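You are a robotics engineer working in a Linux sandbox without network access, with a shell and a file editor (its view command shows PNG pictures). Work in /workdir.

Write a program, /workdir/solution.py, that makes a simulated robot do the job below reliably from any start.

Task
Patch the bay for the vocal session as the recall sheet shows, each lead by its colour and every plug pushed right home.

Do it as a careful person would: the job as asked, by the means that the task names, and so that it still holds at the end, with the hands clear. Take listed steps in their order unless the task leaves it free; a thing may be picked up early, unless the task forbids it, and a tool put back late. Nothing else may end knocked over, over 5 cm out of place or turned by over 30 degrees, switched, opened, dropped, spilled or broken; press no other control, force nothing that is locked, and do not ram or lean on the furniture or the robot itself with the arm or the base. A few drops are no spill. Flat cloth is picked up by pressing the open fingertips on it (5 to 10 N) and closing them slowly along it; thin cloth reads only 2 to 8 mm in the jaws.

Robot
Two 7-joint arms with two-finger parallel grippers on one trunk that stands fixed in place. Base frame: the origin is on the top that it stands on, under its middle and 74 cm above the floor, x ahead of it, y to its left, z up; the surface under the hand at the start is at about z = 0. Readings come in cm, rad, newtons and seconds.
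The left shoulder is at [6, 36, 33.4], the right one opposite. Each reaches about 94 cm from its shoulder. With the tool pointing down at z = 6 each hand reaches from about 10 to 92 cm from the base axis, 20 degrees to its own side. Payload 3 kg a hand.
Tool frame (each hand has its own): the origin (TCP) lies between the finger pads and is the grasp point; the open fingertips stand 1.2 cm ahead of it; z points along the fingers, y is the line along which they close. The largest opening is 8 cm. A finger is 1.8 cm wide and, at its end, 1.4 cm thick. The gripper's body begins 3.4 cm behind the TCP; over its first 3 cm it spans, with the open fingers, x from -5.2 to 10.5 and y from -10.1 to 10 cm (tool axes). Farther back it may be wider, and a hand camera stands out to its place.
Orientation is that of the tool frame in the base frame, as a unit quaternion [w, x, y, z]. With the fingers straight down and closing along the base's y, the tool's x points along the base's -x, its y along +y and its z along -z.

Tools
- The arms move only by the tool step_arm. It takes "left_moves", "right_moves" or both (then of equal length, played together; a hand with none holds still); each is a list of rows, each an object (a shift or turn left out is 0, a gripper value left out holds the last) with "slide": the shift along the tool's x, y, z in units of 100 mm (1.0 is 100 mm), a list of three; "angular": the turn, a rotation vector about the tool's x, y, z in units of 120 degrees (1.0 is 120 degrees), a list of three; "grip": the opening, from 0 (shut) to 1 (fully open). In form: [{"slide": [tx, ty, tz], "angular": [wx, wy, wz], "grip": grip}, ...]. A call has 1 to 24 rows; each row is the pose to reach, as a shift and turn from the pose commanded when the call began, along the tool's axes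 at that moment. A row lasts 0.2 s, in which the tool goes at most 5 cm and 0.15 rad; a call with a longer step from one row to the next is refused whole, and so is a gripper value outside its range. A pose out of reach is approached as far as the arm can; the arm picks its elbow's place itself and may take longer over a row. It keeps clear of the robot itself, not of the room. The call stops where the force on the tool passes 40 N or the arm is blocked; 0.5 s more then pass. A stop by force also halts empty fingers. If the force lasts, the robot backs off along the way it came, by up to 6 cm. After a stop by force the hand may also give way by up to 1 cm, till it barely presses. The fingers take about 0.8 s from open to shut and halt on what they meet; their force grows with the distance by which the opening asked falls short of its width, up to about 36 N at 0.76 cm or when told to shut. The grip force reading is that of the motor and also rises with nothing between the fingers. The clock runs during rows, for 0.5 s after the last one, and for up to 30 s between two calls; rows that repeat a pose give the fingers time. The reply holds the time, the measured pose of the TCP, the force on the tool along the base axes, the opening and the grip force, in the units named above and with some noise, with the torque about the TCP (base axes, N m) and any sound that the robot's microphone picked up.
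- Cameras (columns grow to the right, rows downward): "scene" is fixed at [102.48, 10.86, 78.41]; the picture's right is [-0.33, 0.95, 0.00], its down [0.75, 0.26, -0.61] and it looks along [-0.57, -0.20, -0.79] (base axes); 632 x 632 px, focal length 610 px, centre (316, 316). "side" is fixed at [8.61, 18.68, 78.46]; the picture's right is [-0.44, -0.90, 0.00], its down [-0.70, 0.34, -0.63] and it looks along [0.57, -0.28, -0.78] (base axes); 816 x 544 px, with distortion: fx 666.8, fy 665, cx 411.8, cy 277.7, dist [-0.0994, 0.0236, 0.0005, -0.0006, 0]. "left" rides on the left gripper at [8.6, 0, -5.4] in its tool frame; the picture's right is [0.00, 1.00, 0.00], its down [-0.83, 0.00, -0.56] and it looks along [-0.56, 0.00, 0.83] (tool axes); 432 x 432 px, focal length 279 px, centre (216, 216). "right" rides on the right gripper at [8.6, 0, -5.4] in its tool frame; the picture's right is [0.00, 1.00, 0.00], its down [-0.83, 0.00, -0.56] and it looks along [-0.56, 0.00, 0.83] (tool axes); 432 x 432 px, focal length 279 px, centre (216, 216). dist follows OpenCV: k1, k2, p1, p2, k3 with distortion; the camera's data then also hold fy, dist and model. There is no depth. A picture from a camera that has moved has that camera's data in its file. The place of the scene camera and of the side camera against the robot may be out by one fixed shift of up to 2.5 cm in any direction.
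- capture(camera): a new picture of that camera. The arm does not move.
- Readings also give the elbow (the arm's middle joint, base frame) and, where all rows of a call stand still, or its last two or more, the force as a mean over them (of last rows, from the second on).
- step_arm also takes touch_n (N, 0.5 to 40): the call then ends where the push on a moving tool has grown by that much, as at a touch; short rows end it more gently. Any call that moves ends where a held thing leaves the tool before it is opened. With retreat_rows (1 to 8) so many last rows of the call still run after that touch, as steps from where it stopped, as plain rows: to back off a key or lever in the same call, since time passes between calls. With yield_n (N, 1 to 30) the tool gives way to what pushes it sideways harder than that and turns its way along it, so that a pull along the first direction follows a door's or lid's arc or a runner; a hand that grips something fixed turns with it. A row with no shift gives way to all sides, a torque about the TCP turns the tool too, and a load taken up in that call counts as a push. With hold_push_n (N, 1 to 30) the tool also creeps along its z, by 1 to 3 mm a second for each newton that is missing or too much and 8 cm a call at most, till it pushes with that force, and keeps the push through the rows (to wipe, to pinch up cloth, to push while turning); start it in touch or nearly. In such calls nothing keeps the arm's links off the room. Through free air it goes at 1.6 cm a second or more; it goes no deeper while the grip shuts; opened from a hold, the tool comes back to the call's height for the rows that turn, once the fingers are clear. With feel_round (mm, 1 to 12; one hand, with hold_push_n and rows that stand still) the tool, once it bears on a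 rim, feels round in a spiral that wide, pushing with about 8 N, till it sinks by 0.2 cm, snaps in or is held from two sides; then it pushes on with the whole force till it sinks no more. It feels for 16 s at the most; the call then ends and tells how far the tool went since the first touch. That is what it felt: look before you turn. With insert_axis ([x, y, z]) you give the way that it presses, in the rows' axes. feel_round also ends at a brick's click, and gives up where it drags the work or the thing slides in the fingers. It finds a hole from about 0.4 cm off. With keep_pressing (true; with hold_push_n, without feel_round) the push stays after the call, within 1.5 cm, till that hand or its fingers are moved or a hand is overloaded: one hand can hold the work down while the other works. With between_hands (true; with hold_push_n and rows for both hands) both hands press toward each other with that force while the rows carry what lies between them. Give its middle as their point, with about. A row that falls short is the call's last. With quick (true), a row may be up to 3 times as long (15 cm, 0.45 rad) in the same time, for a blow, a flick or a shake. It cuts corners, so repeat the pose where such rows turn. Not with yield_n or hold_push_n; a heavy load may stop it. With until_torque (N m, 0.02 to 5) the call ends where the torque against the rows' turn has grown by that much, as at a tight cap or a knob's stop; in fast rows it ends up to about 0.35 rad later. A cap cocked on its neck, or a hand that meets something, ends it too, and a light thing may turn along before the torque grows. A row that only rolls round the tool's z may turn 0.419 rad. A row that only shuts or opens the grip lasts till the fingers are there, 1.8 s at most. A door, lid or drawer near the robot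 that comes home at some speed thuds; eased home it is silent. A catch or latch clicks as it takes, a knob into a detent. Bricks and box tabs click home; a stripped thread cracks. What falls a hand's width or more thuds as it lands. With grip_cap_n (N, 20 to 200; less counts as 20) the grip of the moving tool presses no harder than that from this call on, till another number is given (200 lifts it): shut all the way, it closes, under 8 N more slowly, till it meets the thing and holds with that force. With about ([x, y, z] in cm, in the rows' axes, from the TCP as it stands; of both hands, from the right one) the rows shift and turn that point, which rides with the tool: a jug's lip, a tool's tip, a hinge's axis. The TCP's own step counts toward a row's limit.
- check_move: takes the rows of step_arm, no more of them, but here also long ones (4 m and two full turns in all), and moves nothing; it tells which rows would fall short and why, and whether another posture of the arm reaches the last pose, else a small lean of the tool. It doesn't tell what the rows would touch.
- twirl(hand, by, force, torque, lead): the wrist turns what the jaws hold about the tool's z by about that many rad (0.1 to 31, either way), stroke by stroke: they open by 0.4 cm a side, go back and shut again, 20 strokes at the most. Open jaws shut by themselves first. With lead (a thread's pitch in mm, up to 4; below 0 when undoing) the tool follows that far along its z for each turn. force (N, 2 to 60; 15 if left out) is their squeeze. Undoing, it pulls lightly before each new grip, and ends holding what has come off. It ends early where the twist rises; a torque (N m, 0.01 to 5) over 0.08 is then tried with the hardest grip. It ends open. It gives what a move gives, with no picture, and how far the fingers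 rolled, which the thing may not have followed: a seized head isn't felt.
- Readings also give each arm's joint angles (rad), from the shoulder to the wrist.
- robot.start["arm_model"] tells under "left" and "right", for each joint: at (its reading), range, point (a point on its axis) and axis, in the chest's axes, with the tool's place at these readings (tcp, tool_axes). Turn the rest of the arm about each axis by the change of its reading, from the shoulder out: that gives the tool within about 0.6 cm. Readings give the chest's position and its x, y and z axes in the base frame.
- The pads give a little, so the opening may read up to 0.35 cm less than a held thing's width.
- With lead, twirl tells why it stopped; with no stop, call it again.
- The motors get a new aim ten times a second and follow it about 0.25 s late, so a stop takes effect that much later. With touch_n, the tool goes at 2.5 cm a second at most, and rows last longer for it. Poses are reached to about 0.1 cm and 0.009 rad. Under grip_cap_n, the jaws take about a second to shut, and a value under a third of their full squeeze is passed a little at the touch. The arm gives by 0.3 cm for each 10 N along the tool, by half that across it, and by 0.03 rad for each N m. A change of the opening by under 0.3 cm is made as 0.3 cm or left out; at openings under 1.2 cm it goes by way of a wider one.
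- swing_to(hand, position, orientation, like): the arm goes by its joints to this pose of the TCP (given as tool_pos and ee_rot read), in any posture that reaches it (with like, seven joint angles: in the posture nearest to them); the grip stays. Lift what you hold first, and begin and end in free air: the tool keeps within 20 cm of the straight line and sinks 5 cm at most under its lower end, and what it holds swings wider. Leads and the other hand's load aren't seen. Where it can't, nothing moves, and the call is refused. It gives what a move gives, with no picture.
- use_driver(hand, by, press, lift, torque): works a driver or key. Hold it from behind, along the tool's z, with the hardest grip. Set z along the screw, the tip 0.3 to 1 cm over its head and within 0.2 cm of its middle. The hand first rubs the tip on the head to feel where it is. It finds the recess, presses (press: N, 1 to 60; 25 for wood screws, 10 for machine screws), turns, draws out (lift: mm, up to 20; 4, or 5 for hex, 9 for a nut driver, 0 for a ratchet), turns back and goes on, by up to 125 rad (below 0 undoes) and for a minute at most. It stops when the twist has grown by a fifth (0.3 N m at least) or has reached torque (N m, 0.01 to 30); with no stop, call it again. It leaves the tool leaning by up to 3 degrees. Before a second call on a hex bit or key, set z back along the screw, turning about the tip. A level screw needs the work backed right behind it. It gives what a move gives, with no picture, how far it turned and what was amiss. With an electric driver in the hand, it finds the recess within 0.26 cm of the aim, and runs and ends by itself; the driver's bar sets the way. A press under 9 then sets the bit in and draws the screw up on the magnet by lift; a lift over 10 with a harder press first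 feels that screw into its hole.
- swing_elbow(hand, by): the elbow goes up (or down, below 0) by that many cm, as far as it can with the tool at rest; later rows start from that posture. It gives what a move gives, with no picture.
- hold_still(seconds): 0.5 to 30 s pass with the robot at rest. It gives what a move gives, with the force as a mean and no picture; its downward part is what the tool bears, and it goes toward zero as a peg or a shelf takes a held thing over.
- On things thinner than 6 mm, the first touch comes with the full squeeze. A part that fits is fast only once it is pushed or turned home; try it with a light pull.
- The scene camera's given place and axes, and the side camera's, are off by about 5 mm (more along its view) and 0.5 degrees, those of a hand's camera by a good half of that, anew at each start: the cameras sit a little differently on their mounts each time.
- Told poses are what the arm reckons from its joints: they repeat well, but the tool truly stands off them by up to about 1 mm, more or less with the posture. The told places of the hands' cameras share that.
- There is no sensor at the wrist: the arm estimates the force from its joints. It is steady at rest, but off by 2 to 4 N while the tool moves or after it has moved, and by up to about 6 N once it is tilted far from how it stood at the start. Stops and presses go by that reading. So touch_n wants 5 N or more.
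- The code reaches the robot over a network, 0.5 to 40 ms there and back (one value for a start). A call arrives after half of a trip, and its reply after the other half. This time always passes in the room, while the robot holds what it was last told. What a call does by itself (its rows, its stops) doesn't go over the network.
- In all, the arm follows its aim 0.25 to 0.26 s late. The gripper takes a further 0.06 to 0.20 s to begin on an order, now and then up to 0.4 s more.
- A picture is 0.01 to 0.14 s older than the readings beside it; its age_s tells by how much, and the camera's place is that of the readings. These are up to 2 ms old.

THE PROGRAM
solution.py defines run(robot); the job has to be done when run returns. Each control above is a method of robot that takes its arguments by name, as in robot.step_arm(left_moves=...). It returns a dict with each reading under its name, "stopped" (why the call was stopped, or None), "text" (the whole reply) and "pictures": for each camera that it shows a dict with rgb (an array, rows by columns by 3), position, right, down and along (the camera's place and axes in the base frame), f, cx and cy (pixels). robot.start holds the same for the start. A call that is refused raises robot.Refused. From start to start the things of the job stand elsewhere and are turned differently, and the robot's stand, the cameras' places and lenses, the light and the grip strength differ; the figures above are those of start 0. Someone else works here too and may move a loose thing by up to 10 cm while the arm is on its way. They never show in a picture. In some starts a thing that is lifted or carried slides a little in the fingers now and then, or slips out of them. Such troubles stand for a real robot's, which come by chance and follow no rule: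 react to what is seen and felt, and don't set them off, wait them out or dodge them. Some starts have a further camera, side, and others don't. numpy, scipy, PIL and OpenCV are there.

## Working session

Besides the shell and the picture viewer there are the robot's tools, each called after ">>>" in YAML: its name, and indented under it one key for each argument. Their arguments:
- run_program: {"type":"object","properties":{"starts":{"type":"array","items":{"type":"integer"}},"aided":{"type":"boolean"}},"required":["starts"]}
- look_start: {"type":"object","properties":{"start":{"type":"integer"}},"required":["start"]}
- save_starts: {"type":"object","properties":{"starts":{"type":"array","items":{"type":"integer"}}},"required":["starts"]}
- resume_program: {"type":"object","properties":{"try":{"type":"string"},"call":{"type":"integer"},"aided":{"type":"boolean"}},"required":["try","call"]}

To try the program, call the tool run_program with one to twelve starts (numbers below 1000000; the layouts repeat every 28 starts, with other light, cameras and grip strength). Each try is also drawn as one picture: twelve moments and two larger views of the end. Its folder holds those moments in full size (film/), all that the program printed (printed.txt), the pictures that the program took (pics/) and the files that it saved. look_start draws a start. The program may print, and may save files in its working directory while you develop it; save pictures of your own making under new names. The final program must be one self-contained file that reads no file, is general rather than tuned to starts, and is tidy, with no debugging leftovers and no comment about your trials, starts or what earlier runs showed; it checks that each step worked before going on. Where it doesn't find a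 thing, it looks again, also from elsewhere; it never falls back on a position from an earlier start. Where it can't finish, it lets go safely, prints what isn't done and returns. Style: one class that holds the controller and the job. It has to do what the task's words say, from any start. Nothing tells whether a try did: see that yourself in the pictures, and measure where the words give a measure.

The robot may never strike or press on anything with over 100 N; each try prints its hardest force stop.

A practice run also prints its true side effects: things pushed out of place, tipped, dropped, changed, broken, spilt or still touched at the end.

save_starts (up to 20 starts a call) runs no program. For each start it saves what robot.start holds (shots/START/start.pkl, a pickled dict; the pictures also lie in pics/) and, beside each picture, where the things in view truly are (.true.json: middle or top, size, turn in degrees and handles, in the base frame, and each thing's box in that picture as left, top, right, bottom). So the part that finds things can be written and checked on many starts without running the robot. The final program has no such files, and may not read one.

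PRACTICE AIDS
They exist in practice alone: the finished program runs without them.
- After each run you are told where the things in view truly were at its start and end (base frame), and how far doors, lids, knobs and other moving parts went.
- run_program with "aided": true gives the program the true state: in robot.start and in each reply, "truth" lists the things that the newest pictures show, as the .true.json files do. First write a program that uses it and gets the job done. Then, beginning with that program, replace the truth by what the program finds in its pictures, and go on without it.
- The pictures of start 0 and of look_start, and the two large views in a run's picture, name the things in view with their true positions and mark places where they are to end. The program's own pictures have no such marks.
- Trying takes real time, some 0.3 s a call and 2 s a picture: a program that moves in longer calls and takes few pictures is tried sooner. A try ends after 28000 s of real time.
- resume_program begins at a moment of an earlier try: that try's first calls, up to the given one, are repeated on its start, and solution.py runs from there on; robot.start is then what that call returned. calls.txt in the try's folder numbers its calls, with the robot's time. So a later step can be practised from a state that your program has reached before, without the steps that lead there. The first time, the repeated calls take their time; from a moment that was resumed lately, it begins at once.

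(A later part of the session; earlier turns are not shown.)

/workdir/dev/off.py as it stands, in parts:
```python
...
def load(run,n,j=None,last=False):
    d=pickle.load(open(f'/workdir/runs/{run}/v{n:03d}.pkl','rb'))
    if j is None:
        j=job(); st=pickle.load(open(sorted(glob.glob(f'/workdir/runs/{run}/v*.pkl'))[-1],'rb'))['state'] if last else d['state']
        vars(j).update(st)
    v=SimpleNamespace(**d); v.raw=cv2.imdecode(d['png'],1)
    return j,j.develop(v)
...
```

>>> run_program:
  starts: [304,305,306,307,309,310,311,312,321,324,326,330]

```text
start 304: the program ran to its end; ended at 1248 s after 608 calls; force stops 0; side effects: none; picture: runs/036_start304/film.png
truly, at the start (base frame, cm): green jack lead middle [55.4, 2.5, 0.4]; green jack plug middle [57.9, -7.1, 0.7], turned -177.0 degrees; green jack plug middle [53.9, -7.4, 0.7], turned -177.0 degrees; red jack lead middle [30.2, -8.9, 0.4]; red jack plug middle [30.5, -18.8, 0.7], turned 170.0 degrees; red jack plug middle [26.5, -18.2, 0.7], turned 170.0 degrees; yellow jack lead middle [78.6, 3.2, 0.4]; yellow jack plug middle [77.1, -6.7, 0.7], turned 160.0 degrees; yellow jack plug middle [73.4, -5.3, 0.7], turned 160.0 degrees; purple jack lead middle [24.3, 6.3, 0.3]; purple jack plug middle [29.8, -2.0, 0.8], turned -158.0 degrees; purple jack plug middle [26.2, -3.6, 0.7], turned -157.0 degrees; orange jack lead middle [49.0, 1.3, 0.4]; orange jack plug middle [49.8, -8.6, 0.7], turned 173.0 degrees; orange jack plug middle [45.8, -8.2, 0.7], turned 173.0 degrees; white jack lead middle [67.5, 4.8, 0.4]
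truly, at the end (base frame, cm): green jack lead middle [57.2, -23.4, 14.1]; green jack plug middle [53.5, -18.9, 5.4], turned 8.0 degrees; green jack plug middle [62.9, -23.1, 5.4], turned -16.0 degrees; red jack lead middle [58.9, -19.7, 14.1]; red jack plug middle [62.8, -18.9, 5.4], turned -73.0 degrees; red jack plug middle [59.8, -23.1, 5.4], turned -87.0 degrees; yellow jack lead middle [57.0, -22.0, 15.1]; yellow jack plug middle [56.6, -18.9, 5.4], turned -60.0 degrees; yellow jack plug middle [56.7, -23.1, 5.4], turned -69.0 degrees; purple jack lead middle [56.2, -21.4, 15.0]; purple jack plug middle [53.5, -23.1, 5.4], turned 34.0 degrees; purple jack plug middle [59.7, -18.9, 5.4], turned -6.0 degrees; orange jack lead middle [46.3, -25.6, 9.6]; orange jack plug middle [44.3, -18.9, 5.4], turned 3.0 degrees; orange jack plug middle [50.4, -23.1, 5.4], turned 26.0 degrees; white jack lead middle [45.4, -23.2, 14.4]
Done: the bay is patched as the recall sheet shows.

start 305: the program ran to its end; ended at 1126 s after 564 calls; force stops 1, the hardest at 40 N; side effects: none; picture: runs/036_start305/film.png
truly, at the start (base frame, cm): green jack lead middle [56.4, 2.5, 0.4]; green jack plug middle [57.9, -7.3, 0.7], turned 177.0 degrees; green jack plug middle [53.9, -7.1, 0.7], turned 177.0 degrees; red jack lead middle [38.3, 5.3, 0.6]; red jack plug middle [41.2, -4.3, 0.7], turned -175.0 degrees; red jack plug middle [36.5, -4.5, 0.7], turned -180.0 degrees; yellow jack lead middle [76.9, 6.6, 0.4]; yellow jack plug middle [77.3, -3.4, 0.7], turned 171.0 degrees; yellow jack plug middle [73.3, -2.8, 0.7], turned 171.0 degrees; purple jack lead middle [32.1, -0.8, 0.4]; purple jack plug middle [29.6, -10.4, 0.7], turned 153.0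 degrees; purple jack plug middle [26.0, -8.8, 0.7], turned 154.0 degrees; orange jack lead middle [47.9, 4.7, 0.4]; orange jack plug middle [49.1, -5.3, 0.7], turned 175.0 degrees; orange jack plug middle [45.1, -4.9, 0.7], turned 175.0 degrees; white jack lead middle [69.7, -5.8, 0.4]
truly, at the end (base frame, cm): green jack lead middle [57.8, -23.3, 13.5]; green jack plug middle [62.8, -23.1, 5.4], turned -123.0 degrees; green jack plug middle [53.6, -18.9, 5.4], turned 4.0 degrees; red jack lead middle [61.1, -20.6, 15.1]; red jack plug middle [62.9, -18.9, 5.4], turned -80.0 degrees; red jack plug middle [59.8, -23.1, 5.4], turned -85.0 degrees; yellow jack lead middle [55.7, -21.0, 15.1]; yellow jack plug middle [56.7, -18.9, 5.4], turned -60.0 degrees; yellow jack plug middle [56.7, -23.1, 5.4], turned -71.0 degrees; purple jack lead middle [57.6, -24.1, 13.8]; purple jack plug middle [53.5, -23.1, 5.4], turned 25.0 degrees; purple jack plug middle [59.7, -18.9, 5.4], turned -3.0 degrees; orange jack lead middle [46.1, -25.4, 10.8]; orange jack plug middle [44.3, -18.9, 5.4], turned -2.0 degrees; orange jack plug middle [50.4, -23.1, 5.4], turned 24.0 degrees; white jack lead middle [45.3, -23.2, 14.4]
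Done: the bay is patched as the recall sheet shows.

start 306: the program ran to its end; ended at 1784 s after 845 calls; force stops 0; side effects: none; picture: runs/036_start306/film.png
truly, at the start (base frame, cm): green jack lead middle [54.9, -0.6, 0.4]; green jack plug middle [56.9, -10.4, 0.7], turned 180.0 degrees; green jack plug middle [52.9, -10.4, 0.7], turned -180.0 degrees; red jack lead middle [35.6, 1.7, 0.4]; red jack plug middle [40.9, -6.8, 0.7], turned -160.0 degrees; red jack plug middle [37.1, -8.1, 0.7], turned -160.0 degrees; yellow jack lead middle [74.0, 0.0, 0.4]; yellow jack plug middle [78.1, -9.1, 0.7], turned -167.0 degrees; yellow jack plug middle [74.2, -10.0, 0.7], turned -167.0 degrees; purple jack lead middle [33.3, -7.1, 0.4]; purple jack plug middle [33.3, -17.2, 0.7], turned 150.0 degrees; purple jack plug middle [29.8, -15.2, 0.7], turned 150.0 degrees; orange jack lead middle [48.0, 3.3, 0.4]; orange jack plug middle [49.3, -6.6, 0.7], turned 176.0 degrees; orange jack plug middle [45.3, -6.3, 0.7], turned 176.0 degrees; white jack lead middle [65.6, 6.6, 0.4]
truly, at the end (base frame, cm): green jack lead middle [56.6, -24.7, 11.0]; green jack plug middle [62.9, -23.1, 5.4], turned 68.0 degrees; green jack plug middle [53.6, -18.9, 5.4], turned 10.0 degrees; red jack lead middle [59.2, -20.1, 14.5]; red jack plug middle [62.8, -18.9, 5.4], turned -67.0 degrees; red jack plug middle [59.8, -23.1, 5.4], turned -74.0 degrees; yellow jack lead middle [54.7, -18.4, 10.9]; yellow jack plug middle [56.7, -18.9, 5.4], turned -74.0 degrees; yellow jack plug middle [56.6, -23.1, 5.4], turned -79.0 degrees; purple jack lead middle [57.7, -22.8, 11.5]; purple jack plug middle [53.5, -23.1, 5.4], turned 157.0 degrees; purple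 jack plug middle [59.8, -18.9, 5.4], turned -5.0 degrees; orange jack lead middle [45.9, -25.5, 9.9]; orange jack plug middle [44.2, -18.9, 5.4], turned -4.0 degrees; orange jack plug middle [50.4, -23.1, 5.4], turned 23.0 degrees; white jack lead middle [45.4, -22.7, 14.6]
Setback: the plug is no longer where it was seen
Setback: the plug is no longer where it was seen
Setback: the plug could not be set in as it was held
Setback: the plug could not be set in as it was held
Done: the bay is patched as the recall sheet shows.

start 307: the program ran to its end; ended at 1108 s after 551 calls; force stops 0; side effects: none; picture: runs/036_start307/film.png
truly, at the start (base frame, cm): green jack lead middle [54.7, 5.7, 0.4]; green jack plug middle [56.5, -4.1, 0.7], turned 180.0 degrees; green jack plug middle [52.5, -4.0, 0.7], turned 180.0 degrees; red jack lead middle [40.2, 2.4, 0.6]; red jack plug middle [41.2, -7.4, 0.7], turned 175.0 degrees; red jack plug middle [38.1, -7.3, 0.7], turned 178.0 degrees; yellow jack lead middle [75.7, -10.3, 0.4]; yellow jack plug middle [80.1, -19.3, 0.7], turned -165.0 degrees; yellow jack plug middle [76.2, -20.3, 0.7], turned -165.0 degrees; purple jack lead middle [34.7, -3.4, 0.4]; purple jack plug middle [30.0, -12.1, 0.7], turned 140.0 degrees; purple jack plug middle [26.8, -9.7, 0.7], turned 140.0 degrees; orange jack lead middle [47.2, 1.0, 0.4]; orange jack plug middle [49.1, -8.8, 0.7], turned 180.0 degrees; orange jack plug middle [45.1, -8.8, 0.7], turned 180.0 degrees; white jack lead middle [65.8, -1.2, 0.4]
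truly, at the end (base frame, cm): green jack lead middle [57.8, -23.5, 13.3]; green jack plug middle [62.8, -23.1, 5.4], turned -98.0 degrees; green jack plug middle [53.6, -18.9, 5.4], turned 5.0 degrees; red jack lead middle [60.9, -20.7, 15.1]; red jack plug middle [62.9, -18.9, 5.4], turned -70.0 degrees; red jack plug middle [59.8, -23.1, 5.4], turned -80.0 degrees; yellow jack lead middle [56.0, -20.9, 15.2]; yellow jack plug middle [56.7, -18.9, 5.4], turned -79.0 degrees; yellow jack plug middle [56.7, -23.1, 5.4], turned -86.0 degrees; purple jack lead middle [57.6, -24.2, 13.7]; purple jack plug middle [53.5, -23.1, 5.4], turned 36.0 degrees; purple jack plug middle [59.7, -18.9, 5.4], turned 4.0 degrees; orange jack lead middle [46.2, -25.5, 9.8]; orange jack plug middle [44.2, -18.9, 5.4], turned 0.0 degrees; orange jack plug middle [50.4, -23.1, 5.4], turned 26.0 degrees; white jack lead middle [45.4, -23.4, 14.3]
Done: the bay is patched as the recall sheet shows.

start 309: the program ran to its end; ended at 1129 s after 572 calls; force stops 0; side effects: none; picture: runs/036_start309/film.png
truly, at the start (base frame, cm): green jack lead middle [58.4, 1.1, 0.4]; green jack plug middle [60.5, -8.7, 0.7], turned -179.0 degrees; green jack plug middle [56.5, -8.7, 0.7], turned -179.0 degrees; red jack lead middle [34.9, -9.0, 0.4]; red jack plug middle [33.7, -19.0, 0.7], turned 162.0 degrees; red jack plug middle [29.9, -17.7, 0.7], turned 162.0 degrees; yellow jack lead middle [72.6, -14.0, 0.4]; yellow jack plug middle [78.8, -21.8, 0.7], turned -153.0 degrees; yellow jack plug middle [75.2, -23.6, 0.7], turned -153.0 degrees; purple jack lead middle [31.2, 10.9, 0.3]; purple jack plug middle [33.8, 1.3, 0.7], turned -176.0 degrees; purple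 jack plug middle [29.9, 1.0, 0.7], turned -176.0 degrees; orange jack lead middle [50.2, 1.2, 0.4]; orange jack plug middle [52.3, -8.6, 0.7], turned -180.0 degrees; orange jack plug middle [48.3, -8.6, 0.7], turned -180.0 degrees; white jack lead middle [67.2, 0.6, 0.4]
truly, at the end (base frame, cm): green jack lead middle [57.8, -23.4, 13.5]; green jack plug middle [62.9, -23.1, 5.4], turned -125.0 degrees; green jack plug middle [53.6, -18.9, 5.4], turned 3.0 degrees; red jack lead middle [61.0, -20.7, 15.1]; red jack plug middle [62.9, -18.9, 5.4], turned -72.0 degrees; red jack plug middle [59.8, -23.1, 5.4], turned -76.0 degrees; yellow jack lead middle [55.9, -21.0, 15.2]; yellow jack plug middle [56.7, -18.9, 5.4], turned -66.0 degrees; yellow jack plug middle [56.7, -23.1, 5.4], turned -75.0 degrees; purple jack lead middle [57.6, -24.2, 13.7]; purple jack plug middle [53.5, -23.1, 5.4], turned 26.0 degrees; purple jack plug middle [59.7, -18.9, 5.4], turned 0.0 degrees; orange jack lead middle [46.0, -25.3, 11.1]; orange jack plug middle [44.2, -18.9, 5.4], turned -3.0 degrees; orange jack plug middle [50.4, -23.1, 5.4], turned 25.0 degrees; white jack lead middle [45.5, -23.1, 14.4]
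Done: the bay is patched as the recall sheet shows.

start 310: the program ran to its end; ended at 1226 s after 606 calls; force stops 0; side effects: none; picture: runs/036_start310/film.png
truly, at the start (base frame, cm): green jack lead middle [55.7, 2.5, 0.4]; green jack plug middle [58.3, -7.1, 0.7], turned -176.0 degrees; green jack plug middle [54.3, -7.4, 0.7], turned -176.0 degrees; red jack lead middle [31.9, -8.9, 0.4]; red jack plug middle [31.0, -18.9, 0.7], turned 163.0 degrees; red jack plug middle [27.2, -17.7, 0.7], turned 163.0 degrees; yellow jack lead middle [79.9, -4.7, 0.4]; yellow jack plug middle [78.7, -14.6, 0.7], turned 161.0 degrees; yellow jack plug middle [74.9, -13.3, 0.7], turned 162.0 degrees; purple jack lead middle [32.3, 2.5, 0.4]; purple jack plug middle [32.7, -7.5, 0.7], turned 171.0 degrees; purple jack plug middle [28.8, -6.9, 0.7], turned 171.0 degrees; orange jack lead middle [48.0, 1.9, 0.4]; orange jack plug middle [49.8, -7.9, 0.7], turned 179.0 degrees; orange jack plug middle [45.8, -7.9, 0.7], turned 179.0 degrees; white jack lead middle [65.7, 1.1, 0.4]
truly, at the end (base frame, cm): green jack lead middle [57.9, -23.0, 13.8]; green jack plug middle [62.8, -23.1, 5.4], turned -127.0 degrees; green jack plug middle [53.6, -18.9, 5.4], turned 4.0 degrees; red jack lead middle [60.5, -20.6, 15.0]; red jack plug middle [62.9, -18.9, 5.4], turned -60.0 degrees; red jack plug middle [59.8, -23.1, 5.4], turned -84.0 degrees; yellow jack lead middle [55.9, -21.0, 15.2]; yellow jack plug middle [56.7, -18.9, 5.4], turned -63.0 degrees; yellow jack plug middle [56.7, -23.1, 5.4], turned -71.0 degrees; purple jack lead middle [57.1, -23.3, 14.5]; purple jack plug middle [53.5, -23.1, 5.4], turned 21.0 degrees; purple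 jack plug middle [59.8, -18.9, 5.4], turned -11.0 degrees; orange jack lead middle [46.1, -25.5, 10.0]; orange jack plug middle [44.2, -18.9, 5.4], turned 0.0 degrees; orange jack plug middle [50.4, -23.1, 5.4], turned 26.0 degrees; white jack lead middle [45.5, -22.7, 14.6]
Done: the bay is patched as the recall sheet shows.

start 311: the program ran to its end; ended at 1534 s after 731 calls; force stops 0; side effects: none; picture: runs/036_start311/film.png
truly, at the start (base frame, cm): green jack lead middle [56.3, -5.8, 0.4]; green jack plug middle [58.1, -15.6, 0.7], turned 179.0 degrees; green jack plug middle [54.1, -15.5, 0.7], turned 179.0 degrees; red jack lead middle [33.5, -15.5, 0.4]; red jack plug middle [32.7, -25.4, 0.7], turned 164.0 degrees; red jack plug middle [28.9, -24.4, 0.7], turned 164.0 degrees; yellow jack lead middle [78.5, -8.1, 0.4]; yellow jack plug middle [75.8, -17.7, 0.7], turned 153.0 degrees; yellow jack plug middle [72.2, -15.9, 0.7], turned 153.0 degrees; purple jack lead middle [32.9, 1.2, 0.4]; purple jack plug middle [31.7, -8.8, 0.7], turned 162.0 degrees; purple jack plug middle [27.9, -7.5, 0.7], turned 162.0 degrees; orange jack lead middle [44.6, -4.3, 0.4]; orange jack plug middle [48.1, -13.7, 0.7], turned -171.0 degrees; orange jack plug middle [44.2, -14.3, 0.7], turned -171.0 degrees; white jack lead middle [65.9, -0.7, 0.4]
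truly, at the end (base frame, cm): green jack lead middle [57.7, -28.6, 13.1]; green jack plug middle [62.9, -28.1, 5.4], turned -45.0 degrees; green jack plug middle [53.6, -23.9, 5.4], turned 0.0 degrees; red jack lead middle [64.0, -30.2, 10.6]; red jack plug middle [59.8, -28.1, 5.4], turned -13.0 degrees; red jack plug middle [62.9, -23.9, 5.4], turned 14.0 degrees; yellow jack lead middle [53.1, -28.9, 8.9]; yellow jack plug middle [56.7, -23.9, 5.4], turned -54.0 degrees; yellow jack plug middle [56.7, -28.1, 5.4], turned -63.0 degrees; purple jack lead middle [58.1, -29.8, 12.8]; purple jack plug middle [53.5, -28.1, 5.4], turned 24.0 degrees; purple jack plug middle [59.8, -23.9, 5.4], turned 6.0 degrees; orange jack lead middle [46.3, -30.5, 9.8]; orange jack plug middle [44.2, -23.9, 5.4], turned 0.0 degrees; orange jack plug middle [50.4, -28.1, 5.4], turned 25.0 degrees; white jack lead middle [45.6, -28.4, 14.2]
Done: the bay is patched as the recall sheet shows.

start 312: the program ran to its end; ended at 1182 s after 595 calls; force stops 0; side effects: none; picture: runs/036_start312/film.png
truly, at the start (base frame, cm): green jack lead middle [61.8, -5.1, 0.4]; green jack plug middle [61.0, -15.1, 0.7], turned 164.0 degrees; green jack plug middle [57.2, -14.0, 0.7], turned 164.0 degrees; red jack lead middle [45.5, 1.1, 1.0]; red jack plug middle [38.2, -5.1, 0.7], turned -44.0 degrees; red jack plug middle [36.5, -1.9, 0.8], turned -77.0 degrees; yellow jack lead middle [69.6, -2.5, 0.4]; yellow jack plug middle [76.5, -9.7, 0.7], turned -147.0 degrees; yellow jack plug middle [73.1, -11.8, 0.7], turned -147.0 degrees; purple jack lead middle [25.8, -8.2, 0.4]; purple jack plug middle [29.9, -17.3, 0.7], turned -167.0 degrees; purple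 jack plug middle [26.0, -18.2, 0.7], turned -167.0 degrees; orange jack lead middle [47.1, -0.2, 0.4]; orange jack plug middle [53.9, -7.6, 0.7], turned -150.0 degrees; orange jack plug middle [50.1, -9.8, 0.7], turned -151.0 degrees; white jack lead middle [78.9, -15.9, 0.4]
truly, at the end (base frame, cm): green jack lead middle [57.7, -28.3, 13.5]; green jack plug middle [62.9, -28.1, 5.4], turned -124.0 degrees; green jack plug middle [53.6, -23.9, 5.4], turned -2.0 degrees; red jack lead middle [61.3, -25.6, 15.1]; red jack plug middle [59.8, -28.1, 5.4], turned 89.0 degrees; red jack plug middle [62.9, -23.9, 5.4], turned 89.0 degrees; yellow jack lead middle [56.0, -26.1, 15.2]; yellow jack plug middle [56.7, -23.9, 5.4], turned -74.0 degrees; yellow jack plug middle [56.7, -28.1, 5.4], turned -81.0 degrees; purple jack lead middle [57.5, -29.1, 13.9]; purple jack plug middle [53.5, -28.1, 5.4], turned 27.0 degrees; purple jack plug middle [59.8, -23.9, 5.4], turned -14.0 degrees; orange jack lead middle [46.3, -30.5, 9.8]; orange jack plug middle [44.2, -23.9, 5.4], turned 4.0 degrees; orange jack plug middle [50.5, -28.1, 5.4], turned 27.0 degrees; white jack lead middle [45.4, -27.7, 14.7]
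Done: the bay is patched as the recall sheet shows.

start 321: the program ran to its end; ended at 1485 s after 717 calls; force stops 0; side effects: none; picture: runs/036_start321/film.png
truly, at the start (base frame, cm): green jack lead middle [63.4, 2.3, 0.6]; green jack plug middle [59.5, -6.5, 0.7], turned 146.0 degrees; green jack plug middle [58.0, -5.8, 0.7], turned 156.0 degrees; red jack lead middle [36.1, 3.8, 0.4]; red jack plug middle [39.8, -5.3, 0.7], turned -169.0 degrees; red jack plug middle [36.9, -6.0, 0.7], turned -164.0 degrees; yellow jack lead middle [83.0, 1.7, 0.4]; yellow jack plug middle [78.9, -7.4, 0.7], turned 144.0 degrees; yellow jack plug middle [75.6, -5.0, 0.7], turned 144.0 degrees; purple jack lead middle [32.5, -6.3, 0.4]; purple jack plug middle [34.2, -16.2, 0.7], turned 179.0 degrees; purple jack plug middle [30.2, -16.0, 0.7], turned 178.0 degrees; orange jack lead middle [44.7, 0.1, 0.4]; orange jack plug middle [48.2, -9.3, 0.7], turned -171.0 degrees; orange jack plug middle [44.3, -9.9, 0.7], turned -171.0 degrees; white jack lead middle [67.6, 0.4, 0.5]
truly, at the end (base frame, cm): green jack lead middle [57.9, -22.3, 14.0]; green jack plug middle [62.9, -23.1, 5.4], turned 44.0 degrees; green jack plug middle [53.6, -18.9, 5.4], turned 83.0 degrees; red jack lead middle [59.1, -19.8, 14.3]; red jack plug middle [62.9, -18.9, 5.4], turned -83.0 degrees; red jack plug middle [59.8, -23.1, 5.4], turned -84.0 degrees; yellow jack lead middle [56.3, -23.8, 13.4]; yellow jack plug middle [56.7, -23.1, 5.4], turned -91.0 degrees; yellow jack plug middle [56.6, -18.9, 5.4], turned -153.0 degrees; purple jack lead middle [57.3, -24.5, 13.5]; purple jack plug middle [53.5, -23.1, 5.4], turned 33.0 degrees; purple jack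 plug middle [59.7, -18.9, 5.4], turned 0.0 degrees; orange jack lead middle [45.8, -25.4, 10.4]; orange jack plug middle [44.2, -18.9, 5.4], turned -6.0 degrees; orange jack plug middle [50.4, -23.1, 5.4], turned 24.0 degrees; white jack lead middle [45.9, -24.1, 13.5]
Done: the bay is patched as the recall sheet shows.

start 324: the program ran to its end; ended at 1260 s after 613 calls; force stops 0; side effects: none; picture: runs/036_start324/film.png
truly, at the start (base frame, cm): green jack lead middle [57.6, 2.7, 0.4]; green jack plug middle [58.3, -7.2, 0.7], turned 172.0 degrees; green jack plug middle [54.3, -6.7, 0.7], turned 172.0 degrees; red jack lead middle [33.4, -11.4, 0.4]; red jack plug middle [30.0, -20.7, 0.7], turned 148.0 degrees; red jack plug middle [26.5, -18.7, 0.7], turned 149.0 degrees; yellow jack lead middle [79.5, -9.2, 0.4]; yellow jack plug middle [81.2, -19.0, 0.7], turned 178.0 degrees; yellow jack plug middle [77.2, -18.9, 0.7], turned 178.0 degrees; purple jack lead middle [38.7, -2.7, 0.4]; purple jack plug middle [36.9, -12.5, 0.7], turned 158.0 degrees; purple jack plug middle [33.1, -11.0, 0.7], turned 158.0 degrees; orange jack lead middle [48.7, 3.7, 0.4]; orange jack plug middle [49.2, -6.2, 0.7], turned 172.0 degrees; orange jack plug middle [45.3, -5.7, 0.7], turned 172.0 degrees; white jack lead middle [64.1, 5.8, 0.4]
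truly, at the end (base frame, cm): green jack lead middle [57.3, -22.9, 13.9]; green jack plug middle [62.8, -23.1, 5.4], turned -121.0 degrees; green jack plug middle [53.6, -18.9, 5.4], turned 9.0 degrees; red jack lead middle [60.7, -20.7, 15.1]; red jack plug middle [62.9, -18.9, 5.4], turned -94.0 degrees; red jack plug middle [59.8, -23.1, 5.4], turned -106.0 degrees; yellow jack lead middle [55.9, -21.0, 15.2]; yellow jack plug middle [56.7, -18.9, 5.4], turned -66.0 degrees; yellow jack plug middle [56.7, -23.1, 5.4], turned -84.0 degrees; purple jack lead middle [57.3, -22.0, 14.9]; purple jack plug middle [53.5, -23.1, 5.4], turned 22.0 degrees; purple jack plug middle [59.8, -18.9, 5.4], turned -8.0 degrees; orange jack lead middle [46.3, -25.4, 10.0]; orange jack plug middle [44.2, -18.9, 5.4], turned 5.0 degrees; orange jack plug middle [50.4, -23.1, 5.4], turned 32.0 degrees; white jack lead middle [45.4, -23.2, 14.4]
Done: the bay is patched as the recall sheet shows.

start 326: the program ran to its end; ended at 1138 s after 571 calls; force stops 0; side effects: none; picture: runs/036_start326/film.png
truly, at the start (base frame, cm): green jack lead middle [60.1, 2.7, 0.4]; green jack plug middle [57.9, -7.0, 0.7], turned 156.0 degrees; green jack plug middle [54.3, -5.4, 0.7], turned 156.0 degrees; red jack lead middle [37.8, -0.5, 0.4]; red jack plug middle [41.1, -9.9, 0.7], turned -173.0 degrees; red jack plug middle [37.1, -10.4, 0.7], turned -173.0 degrees; yellow jack lead middle [79.8, -8.3, 0.4]; yellow jack plug middle [81.8, -18.1, 0.7], turned -180.0 degrees; yellow jack plug middle [77.8, -18.1, 0.7], turned -180.0 degrees; purple jack lead middle [23.2, -4.2, 0.4]; purple jack plug middle [30.5, -11.0, 0.7], turned -144.0 degrees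; purple jack plug middle [27.3, -13.3, 0.7], turned -144.0 degrees; orange jack lead middle [45.6, 1.2, 0.4]; orange jack plug middle [48.8, -8.3, 0.7], turned -173.0 degrees; orange jack plug middle [44.8, -8.8, 0.7], turned -173.0 degrees; white jack lead middle [66.4, 4.8, 0.4]
truly, at the end (base frame, cm): green jack lead middle [57.9, -23.3, 13.5]; green jack plug middle [62.9, -23.1, 5.4], turned -104.0 degrees; green jack plug middle [53.6, -18.9, 5.4], turned 7.0 degrees; red jack lead middle [61.0, -20.7, 15.1]; red jack plug middle [62.9, -18.9, 5.4], turned -80.0 degrees; red jack plug middle [59.8, -23.1, 5.4], turned -85.0 degrees; yellow jack lead middle [55.9, -21.1, 15.2]; yellow jack plug middle [56.7, -18.9, 5.4], turned -63.0 degrees; yellow jack plug middle [56.7, -23.1, 5.4], turned -70.0 degrees; purple jack lead middle [57.5, -23.9, 14.0]; purple jack plug middle [53.5, -23.1, 5.4], turned 20.0 degrees; purple jack plug middle [59.8, -18.9, 5.4], turned -14.0 degrees; orange jack lead middle [46.6, -25.3, 9.0]; orange jack plug middle [44.2, -18.9, 5.4], turned 5.0 degrees; orange jack plug middle [50.4, -23.1, 5.4], turned 40.0 degrees; white jack lead middle [45.5, -22.7, 14.6]
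Done: the bay is patched as the recall sheet shows.

start 330: the program ran to its end; ended at 1169 s after 596 calls; force stops 0; side effects: none; picture: runs/036_start330/film.png
truly, at the start (base frame, cm): green jack lead middle [56.0, 0.5, 0.4]; green jack plug middle [57.7, -9.3, 0.7], turned 178.0 degrees; green jack plug middle [53.7, -9.2, 0.7], turned 178.0 degrees; red jack lead middle [33.9, -10.7, 0.4]; red jack plug middle [32.6, -20.6, 0.7], turned 161.0 degrees; red jack plug middle [28.8, -19.3, 0.7], turned 161.0 degrees; yellow jack lead middle [77.4, 3.6, 0.4]; yellow jack plug middle [79.9, -6.1, 0.7], turned -177.0 degrees; yellow jack plug middle [75.9, -6.3, 0.7], turned -177.0 degrees; purple jack lead middle [34.6, 1.8, 0.4]; purple jack plug middle [31.5, -7.7, 0.7], turned 150.0 degrees; purple jack plug middle [28.0, -5.8, 0.7], turned 150.0 degrees; orange jack lead middle [46.2, 1.4, 0.4]; orange jack plug middle [49.7, -8.0, 0.7], turned -171.0 degrees; orange jack plug middle [45.8, -8.6, 0.7], turned -171.0 degrees; white jack lead middle [68.1, 6.2, 0.4]
truly, at the end (base frame, cm): green jack lead middle [57.9, -23.2, 13.6]; green jack plug middle [62.9, -23.1, 5.4], turned -126.0 degrees; green jack plug middle [53.6, -18.9, 5.4], turned 0.0 degrees; red jack lead middle [61.1, -20.5, 15.1]; red jack plug middle [62.9, -18.9, 5.4], turned -86.0 degrees; red jack plug middle [59.8, -23.1, 5.4], turned -94.0 degrees; yellow jack lead middle [56.0, -20.9, 15.2]; yellow jack plug middle [56.7, -18.9, 5.4], turned -80.0 degrees; yellow jack plug middle [56.7, -23.1, 5.4], turned -81.0 degrees; purple jack lead middle [57.6, -24.0, 13.9]; purple jack plug middle [53.5, -23.1, 5.4], turned 39.0 degrees; purple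 jack plug middle [59.7, -18.9, 5.4], turned 4.0 degrees; orange jack lead middle [45.9, -25.4, 10.2]; orange jack plug middle [44.2, -18.9, 5.4], turned -6.0 degrees; orange jack plug middle [50.4, -23.1, 5.4], turned 23.0 degrees; white jack lead middle [45.5, -22.8, 14.6]
Done: the bay is patched as the recall sheet shows.
```

```bash
cd /workdir; ls runs/036_start304/pics | tail -6; head -3 runs/036_start305/calls.txt | cut -c1-200; grep -i -c "thud" runs/036_*/calls.txt | tr '\n' ' '; echo; grep -i -B2 -A2 "limit\|40 N" runs/036_start305/calls.txt | cut -c1-220 | head; cat dev/mont.py
```

```text
658_right.json
658_right.png
661_right.json
661_right.png
665_right.json
665_right.png
1 1.4 s step_arm
2 2.3 s step_arm
3 4.8 s swing_to
runs/036_start304/calls.txt:0 runs/036_start305/calls.txt:0 runs/036_start306/calls.txt:0 runs/036_start307/calls.txt:0 runs/036_start309/calls.txt:0 runs/036_start310/calls.txt:0 runs/036_start311/calls.txt:0 runs/036_start312/calls.txt:0 runs/036_start321/calls.txt:0 runs/036_start324/calls.txt:0 runs/036_start326/calls.txt:0 runs/036_start330/calls.txt:0 
import sys, cv2, numpy as np
def mont(files,out,cols=3,size=600):
    ims=[]
    for f in files:
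        im=cv2.imread(f) if isinstance(f,str) else f
        k=size/max(im.shape[:2]); im=cv2.resize(im,None,fx=k,fy=k,interpolation=cv2.INTER_CUBIC if k>1 else cv2.INTER_AREA)
        c=np.zeros((size,size,3),'u1'); c[:im.shape[0],:im.shape[1]]=im[:size,:size]
        if isinstance(f,str): cv2.putText(c,f.split('/')[-1][:-4],(3,14),0,0.5,(0,255,255),1)
        ims.append(c)
    while len(ims)%cols: ims.append(ims[0]*0)
    cv2.imwrite(out,np.vstack([np.hstack(ims[i:i+cols]) for i in range(0,len(ims),cols)]))
if __name__=='__main__': mont(sys.argv[3:],'/workdir/tmp/m.png',int(sys.argv[1]),int(sys.argv[2]))
```

View /workdir/runs/036_start306/film.png

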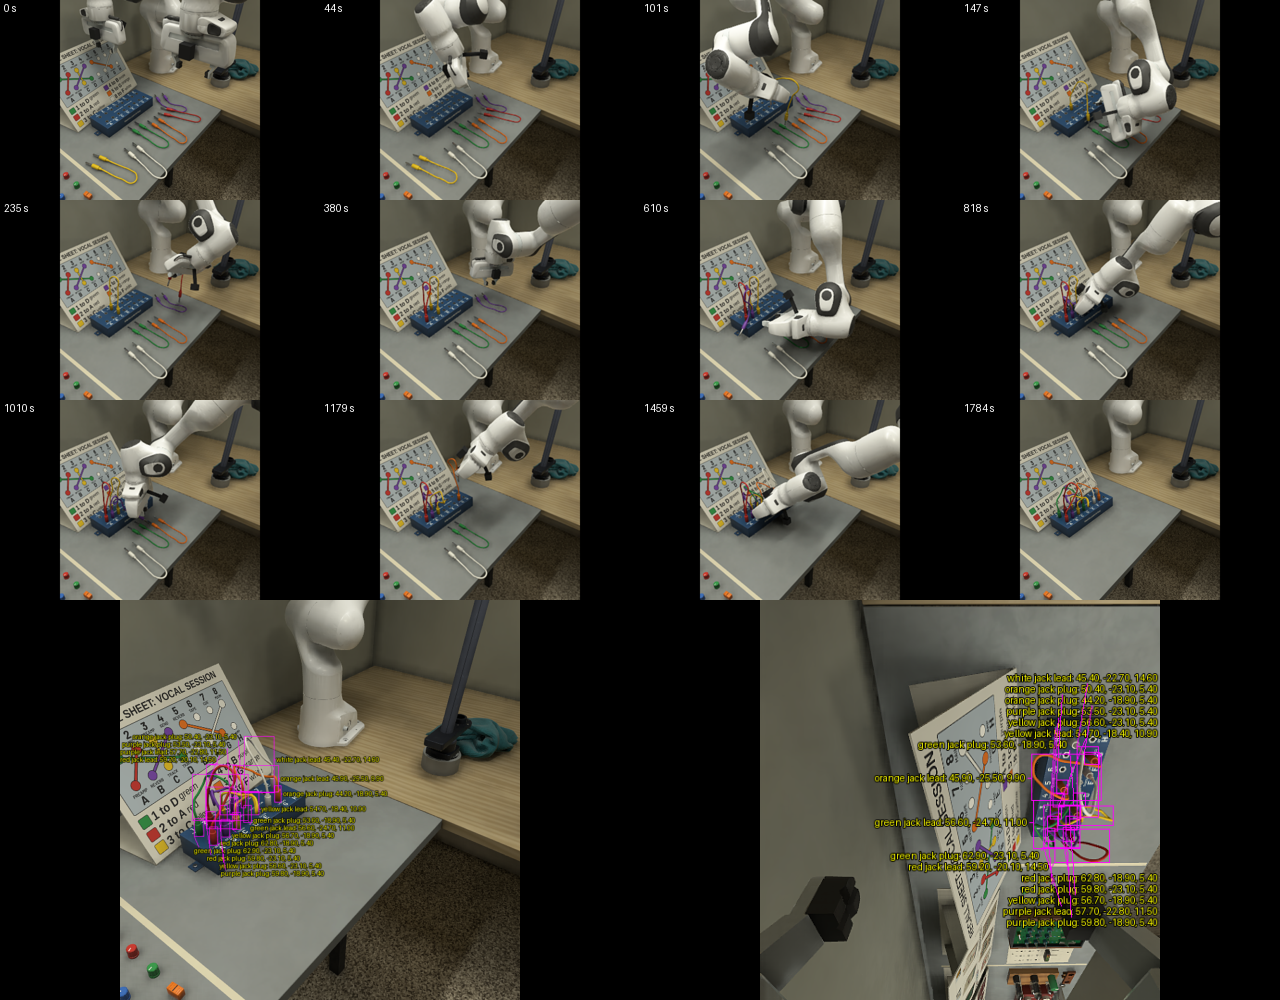

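```bash
cd /workdir/dev; cat ../runs/036_start304/pics/665_right.json | head -c 600; echo; cat > wp.py <<'E'
import sys,glob,json,cv2,numpy as np
tiles=[]
for d in sorted(glob.glob('/workdir/runs/%s_*'%sys.argv[1])):
    s=int(d.split('start')[-1]); by=-26 if s%28 in(3,4,21) else -21
    fs=sorted(glob.glob(d+'/pics/*.json'),key=lambda f:int(f.split('/')[-1].split('_')[0]))
    ns=[int(f.split('/')[-1].split('_')[0]) for f in fs]; k=len(fs)-1
    while ns[k]-ns[k-1]<9: k-=1
    pair=[]
    for P in ([47.35,by+2.1,5.9],[41.15,by-2.1,5.9]):
        best=None
        for f in fs[k:k+2]:
            c=json.load(open(f)); r=np.array(P)-c['position']; z=r@c['along']
            u,v=c['f']*(r@c['right'])/z+c['cx'],c['f']*(r@c['down'])/z+c['cy']; h=int(2.6*c['f']/z)
            if best is None or z<best[0]: best=(z,f,u,v,h)
        z,f,u,v,h=best; im=cv2.getRectSubPix(cv2.imread(f[:-4]+'png'),(2*h,2*h),(u,v))
        im=cv2.resize(im,(210,210),interpolation=cv2.INTER_CUBIC); im=cv2.convertScaleAbs(im,alpha=235/np.percentile(im,99))
        cv2.putText(im,'%d %s'%(s,'F8'[len(pair)]),(3,16),0,.55,(0,255,255),2); pair.append(im)
    tiles.append(np.hstack(pair))
while len(tiles)%3: tiles.append(tiles[0]*0)
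cv2.imwrite('/workdir/tmp/white%s.png'%sys.argv[1],np.vstack([np.hstack(tiles[i:i+3]) for i in range(0,len(tiles),3)]))
E
python3 wp.py 036
```

```text
{"position": [37.8, -30.29, 31.24], "right": [-0.0582, 0.967, 0.2477], "down": [0.898, -0.0576, 0.4362], "along": [0.4361, 0.2479, -0.8651], "f": 278.8, "cx": 216.0, "cy": 216.0, "age_s": 0.02}
```

View /workdir/tmp/white036.png

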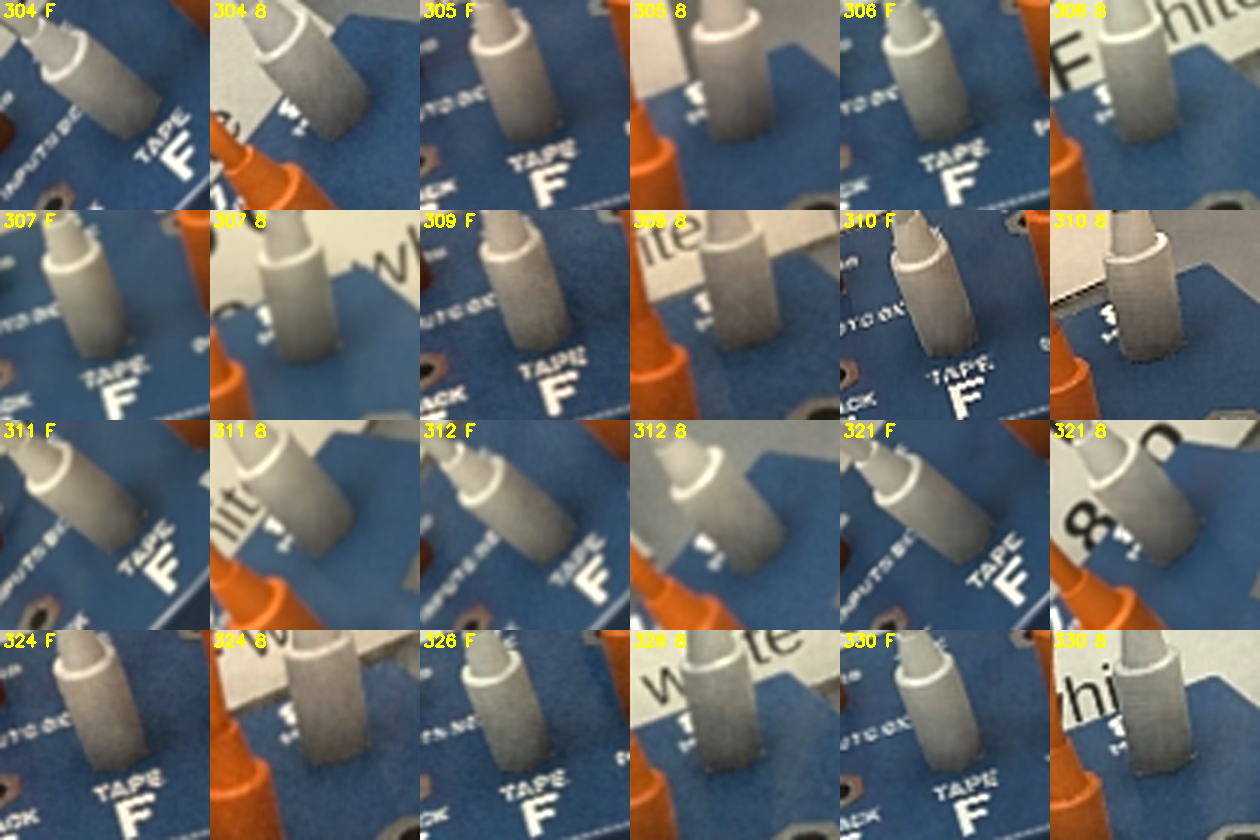

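```bash
cd /workdir/dev; awk '/advance purple #199/{f=1} /advance purple #272/{exit} f && /choose_grasp|choose_relay|choose_with|^> |< find|< reach/' ../runs/033_start222/log.txt | cut -c1-250 | head -40; ls *.py; cat p1.py | head -30
```

```text
> advance purple #199 v32
< find ([[29.52,-15.59,0.69],[0.49,0.87,0.0]],[[33.05,-17.36,0.69],[0.51,0.86,0.0]]) TRUE 33.3,-17.0,0.7/90 29.8,-15.3,0.7/90
   choose_grasp (purple,([[29.52,-15.59,0.69],[0.49,0.87,0.0]]),(1,1)) -> None
   choose_grasp (purple,([[29.52,-15.59,0.69],[0.49,0.87,0.0]]),(0,3)) -> None
   choose_grasp (purple,([[33.05,-17.36,0.69],[0.51,0.86,0.0]]),(1,1)) -> None
   choose_grasp (purple,([[33.05,-17.36,0.69],[0.51,0.86,0.0]]),(0,3)) -> None
   choose_grasp (purple,([[29.52,-15.59,0.69],[0.49,0.87,0.0]]),None,(90,70,110,44),((0,0),(0,-15),(0,15),(0,-30),(0,30),(0,-48),(0,48),(0.30,0),(0.30,-15),(0.30,15),(0.30,-30),(0.30,30),(0.30,-48),(0.30,48))) -> G(l s90 c6/0 at[29.5,-15.6,0.7] side[
   choose_grasp (purple,([[28.99,-10.98,0.69],[0.26,0.97,0.0]]),(1,1)) -> G(l s44 c6/0 at[29.0,-11.0,0.7] side[0.0,0.0,1.0])
   choose_grasp (purple,([[54.73,-14.1,3.0],[-0.0,-0.29,0.96]]),(0,3)) -> G(l s44 c4/0 at[54.7,-14.1,3.0] side[0.0,1.0,0.3])
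   choose_grasp (purple,([[28.99,-10.98,0.69],[0.26,0.97,0.0]]),(0,3)) -> None
   choose_grasp (purple,([[33.05,-17.36,0.69],[0.51,0.86,0.0]]),None,(90,70,110,44),((0,0),(0,-15),(0,15),(0,-30),(0,30),(0,-48),(0,48),(0.30,0),(0.30,-15),(0.30,15),(0.30,-30),(0.30,30),(0.30,-48),(0.30,48))) -> G(l s90 c9/0 at[33.1,-17.4,0.7] side[
   choose_grasp (purple,([[39.49,-8.99,0.69],[0.0,1.0,0.0]]),(1,1)) -> G(l s44 c6/0 at[39.5,-9.0,0.7] side[0.0,0.0,1.0])
   choose_grasp (purple,([[64.73,-14.1,3.0],[-0.0,-0.29,0.96]]),(0,3)) -> G(l s44 c14/0 at[64.7,-14.1,3.0] side[0.0,1.0,0.3])
   choose_grasp (purple,([[39.49,-8.99,0.69],[0.0,1.0,0.0]]),(0,3)) -> None
< choose_relay G(l s90 c16/0 at[29.5,-15.6,0.7] side[0.0,0.0,1.0]) [[-0.26,-0.97,-0.0],[28.99,-10.98,0.69]]
   choose_grasp (purple,([[29.52,-15.59,0.69],[0.49,0.87,0.0]]),(1,1)) -> None
   choose_grasp (purple,([[29.52,-15.59,0.69],[0.49,0.87,0.0]]),(0,3)) -> None
   choose_grasp (purple,([[33.05,-17.36,0.69],[0.51,0.86,0.0]]),(1,1)) -> None
   choose_grasp (purple,([[33.05,-17.36,0.69],[0.51,0.86,0.0]]),(0,3)) -> None
> relay purple #208 v34
< reach G(l s90 c16/0 at[29.5,-15.6,0.7] side[0.0,0.0,1.0]) 
> survey  #224 v35
> advance purple #237 v38
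< find ([[32.5,-11.39,0.69],[0.29,0.96,0.0]],[[29.02,-10.92,0.69],[0.23,0.97,0.0]]) TRUE 32.7,-11.0,0.7/90 29.2,-10.5,0.7/90
   choose_grasp (purple,([[32.5,-11.39,0.69],[0.29,0.96,0.0]]),(1,1)) -> G(l s44 c6/0 at[32.5,-11.4,0.7] side[0.0,0.0,1.0])
   choose_grasp (purple,([[64.73,-14.1,3.0],[-0.0,-0.29,0.96]]),(0,3)) -> G(l s44 c14/0 at[64.7,-14.1,3.0] side[0.0,1.0,0.3])
   choose_grasp (purple,([[32.5,-11.39,0.69],[0.29,0.96,0.0]]),(0,3)) -> None
   choose_grasp (purple,([[29.02,-10.92,0.69],[0.23,0.97,0.0]]),(1,1)) -> G(l s44 c6/0 at[29.0,-10.9,0.7] side[0.0,0.0,1.0])
   choose_grasp (purple,([[54.73,-14.1,3.0],[-0.0,-0.29,0.96]]),(0,3)) -> G(l s44 c4/0 at[54.7,-14.1,3.0] side[0.0,1.0,0.3])
   choose_grasp (purple,([[29.02,-10.92,0.69],[0.23,0.97,0.0]]),(0,3)) -> None
< reach G(l s44 c10/0 at[29.0,-10.9,0.7] side[0.0,0.0,1.0]) (1, 1)
a1.py
b2.py
base.py
cm.py
dbg.py
e.py
e1.py
e10.py
e11.py
e12.py
e13.py
e14.py
e15.py
e16.py
e17.py
e2.py
e3.py
e4.py
e5.py
e6.py
e7.py
e8.py
e9.py
ed.py
el.py
h1.py
h2.py
hd.py
hf.py
hf2.py
hf3.py
hg.py
hs.py
jm.py
kin.py
lf.py
lg.py
m.py
mont.py
off.py
p1.py
p2.py
p3.py
p4.py
p5.py
p6.py
ps.py
q.py
q1.py
q10.py
q2.py
q3.py
q4.py
q5.py
q6.py
q7.py
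q8.py
q9.py
se.py
sl.py
sn.py
sol.py
st.py
t1.py
t2.py
t3.py
t4.py
u.py
v.py
w1.py
w2.py
wp.py
x1.py
x2.py
x3.py
from off import *
from p2 import setup
from multiprocessing import Pool
import json
def one(s):
    j=setup(s); out=[];t0=time.time()
    w=[t for f in glob.glob(f'../shots/{s}/pics/000_scene.true.json') for t in json.load(open(f))['things'] if 'white jack' in t['name']][0]
    j.loose['white']=[np.array([[w['centre'][0]+d,w['centre'][1]-9.7,.69],Y]) for d in (-2,2)]
    def G(g): return f'{g.hand[0]}{np.degrees(np.arccos(g.hold[2,2])):.0f}/c{g.cost:.0f}%s/%.0f'%(g.plug[0,:2].round(),j.heading(g.plug[1])) if g else 'NONE'
    for c in j.unfinished():
        r,f=j.patch[c]; pl=j.loose[c]
        if pl and (c in('yellow','red','purple')):
            g=cheapest(j.choose_first(c,p,pl) for p in pl)
            out.append(f'| {c[0]}:'+G(g)+('%s%d'%('RF'[g.socket[0]],g.heading) if g else ''))
            if g is None or g.cost>15:
                e=j.choose_relay(c,pl)
                out.append(('RELAY ' if e and (not g or e.cost+12<g.cost) else 'no ')+G(e)+('->%s/%.0f'%(e.spot[:2,3].round(),j.heading(-e.spot[:3,2])) if e else ''))
        j.loose[c]=[]; j.proud[f]=0; j.proud[r]=0
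    return ' '.join([str(s),*out,'%.0fs'%(time.time()-t0)]).replace('[ ','[').replace('.','')
for r in Pool(2).imap(one,map(int,sys.argv[1:])): print(r,flush=True)
```

```bash
cd /workdir/dev; awk '/advance purple #237/{f=1} /held v42/{exit} f && /^ . #|^   #|view/' ../runs/033_start222/log.txt | cut -c1-130 | tail -18; python3 off.py 033_start222 3 420 35 38-42
```

```text
   #246 sw l (33.44,0.45,11.41) F3 w2.62   | t489 [0.4, 0.2, 0.4, 2.5, 1.1, 0.6, -0.4]
   #247 sw l (29.95,-7.01,10.32) F2 w2.62   | t491 [0.5, 0.3, 0.5, 2.5, 1.9, 0.5, 0.5]
   #248 st l (29.67,-8.09,4.37) F3 w2.62   | t494 [0.5, 0.5, 0.5, 2.3, 2.0, 0.4, 0.3]
   view v40 left
   #251 st l (29.69,-8.09,4.40) F3 w2.01   | t496 [0.5, 0.5, 0.5, 2.3, 2.0, 0.4, 0.3]
   #252 st l (29.53,-8.67,1.47) F3 w2.01   | t498 [0.6, 0.6, 0.4, 2.3, 2.0, 0.4, 0.2]
   #253 st l (29.53,-8.67,1.47) F3 w1.22   | t499 [0.6, 0.6, 0.4, 2.3, 2.0, 0.4, 0.2]
   #254 st l (29.53,-8.62,6.50) F3 w1.22   | t500 [0.5, 0.4, 0.5, 2.4, 2.0, 0.4, 0.4]
   #255 st l (29.51,-8.66,12.47) F3 w1.22   | t503 [0.5, 0.3, 0.5, 2.4, 1.8, 0.4, 0.6]
   #256 st l (29.55,-6.97,12.49) F3 w1.22   | t505 [0.5, 0.2, 0.5, 2.5, 1.8, 0.5, 0.6]
   #257 sw l (29.76,-7.11,15.86) F2 w1.25   | t508 [0.5, 0.1, 0.5, 2.5, 1.7, 0.5, -0.8]
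   #258 sw l (29.56,-6.93,18.97) F2 w1.25   | t510 [0.5, 0.0, 0.5, 2.6, 1.6, 0.5, -2.3]
   #259 sw l (44.62,-6.51,18.75) F1 w1.25   | t512 [0.2, 0.3, 0.5, 2.3, 1.2, 0.6, -2.0]
   #260 sw l (59.64,-6.12,18.40) F1 w1.25   | t513 [-0.1, 0.6, 0.8, 2.0, 0.7, 0.4, -1.7]
   view v41 left
   #263 st l (59.64,-18.08,11.56) F2 w1.25   | t518 [0.2, 0.9, 0.6, 1.6, 0.6, 0.3, -1.5]
   #264 st l (59.63,-18.07,11.57) F2 w1.25   | t518 [0.2, 0.9, 0.7, 1.6, 0.6, 0.3, -1.5]
   view v42 left
```

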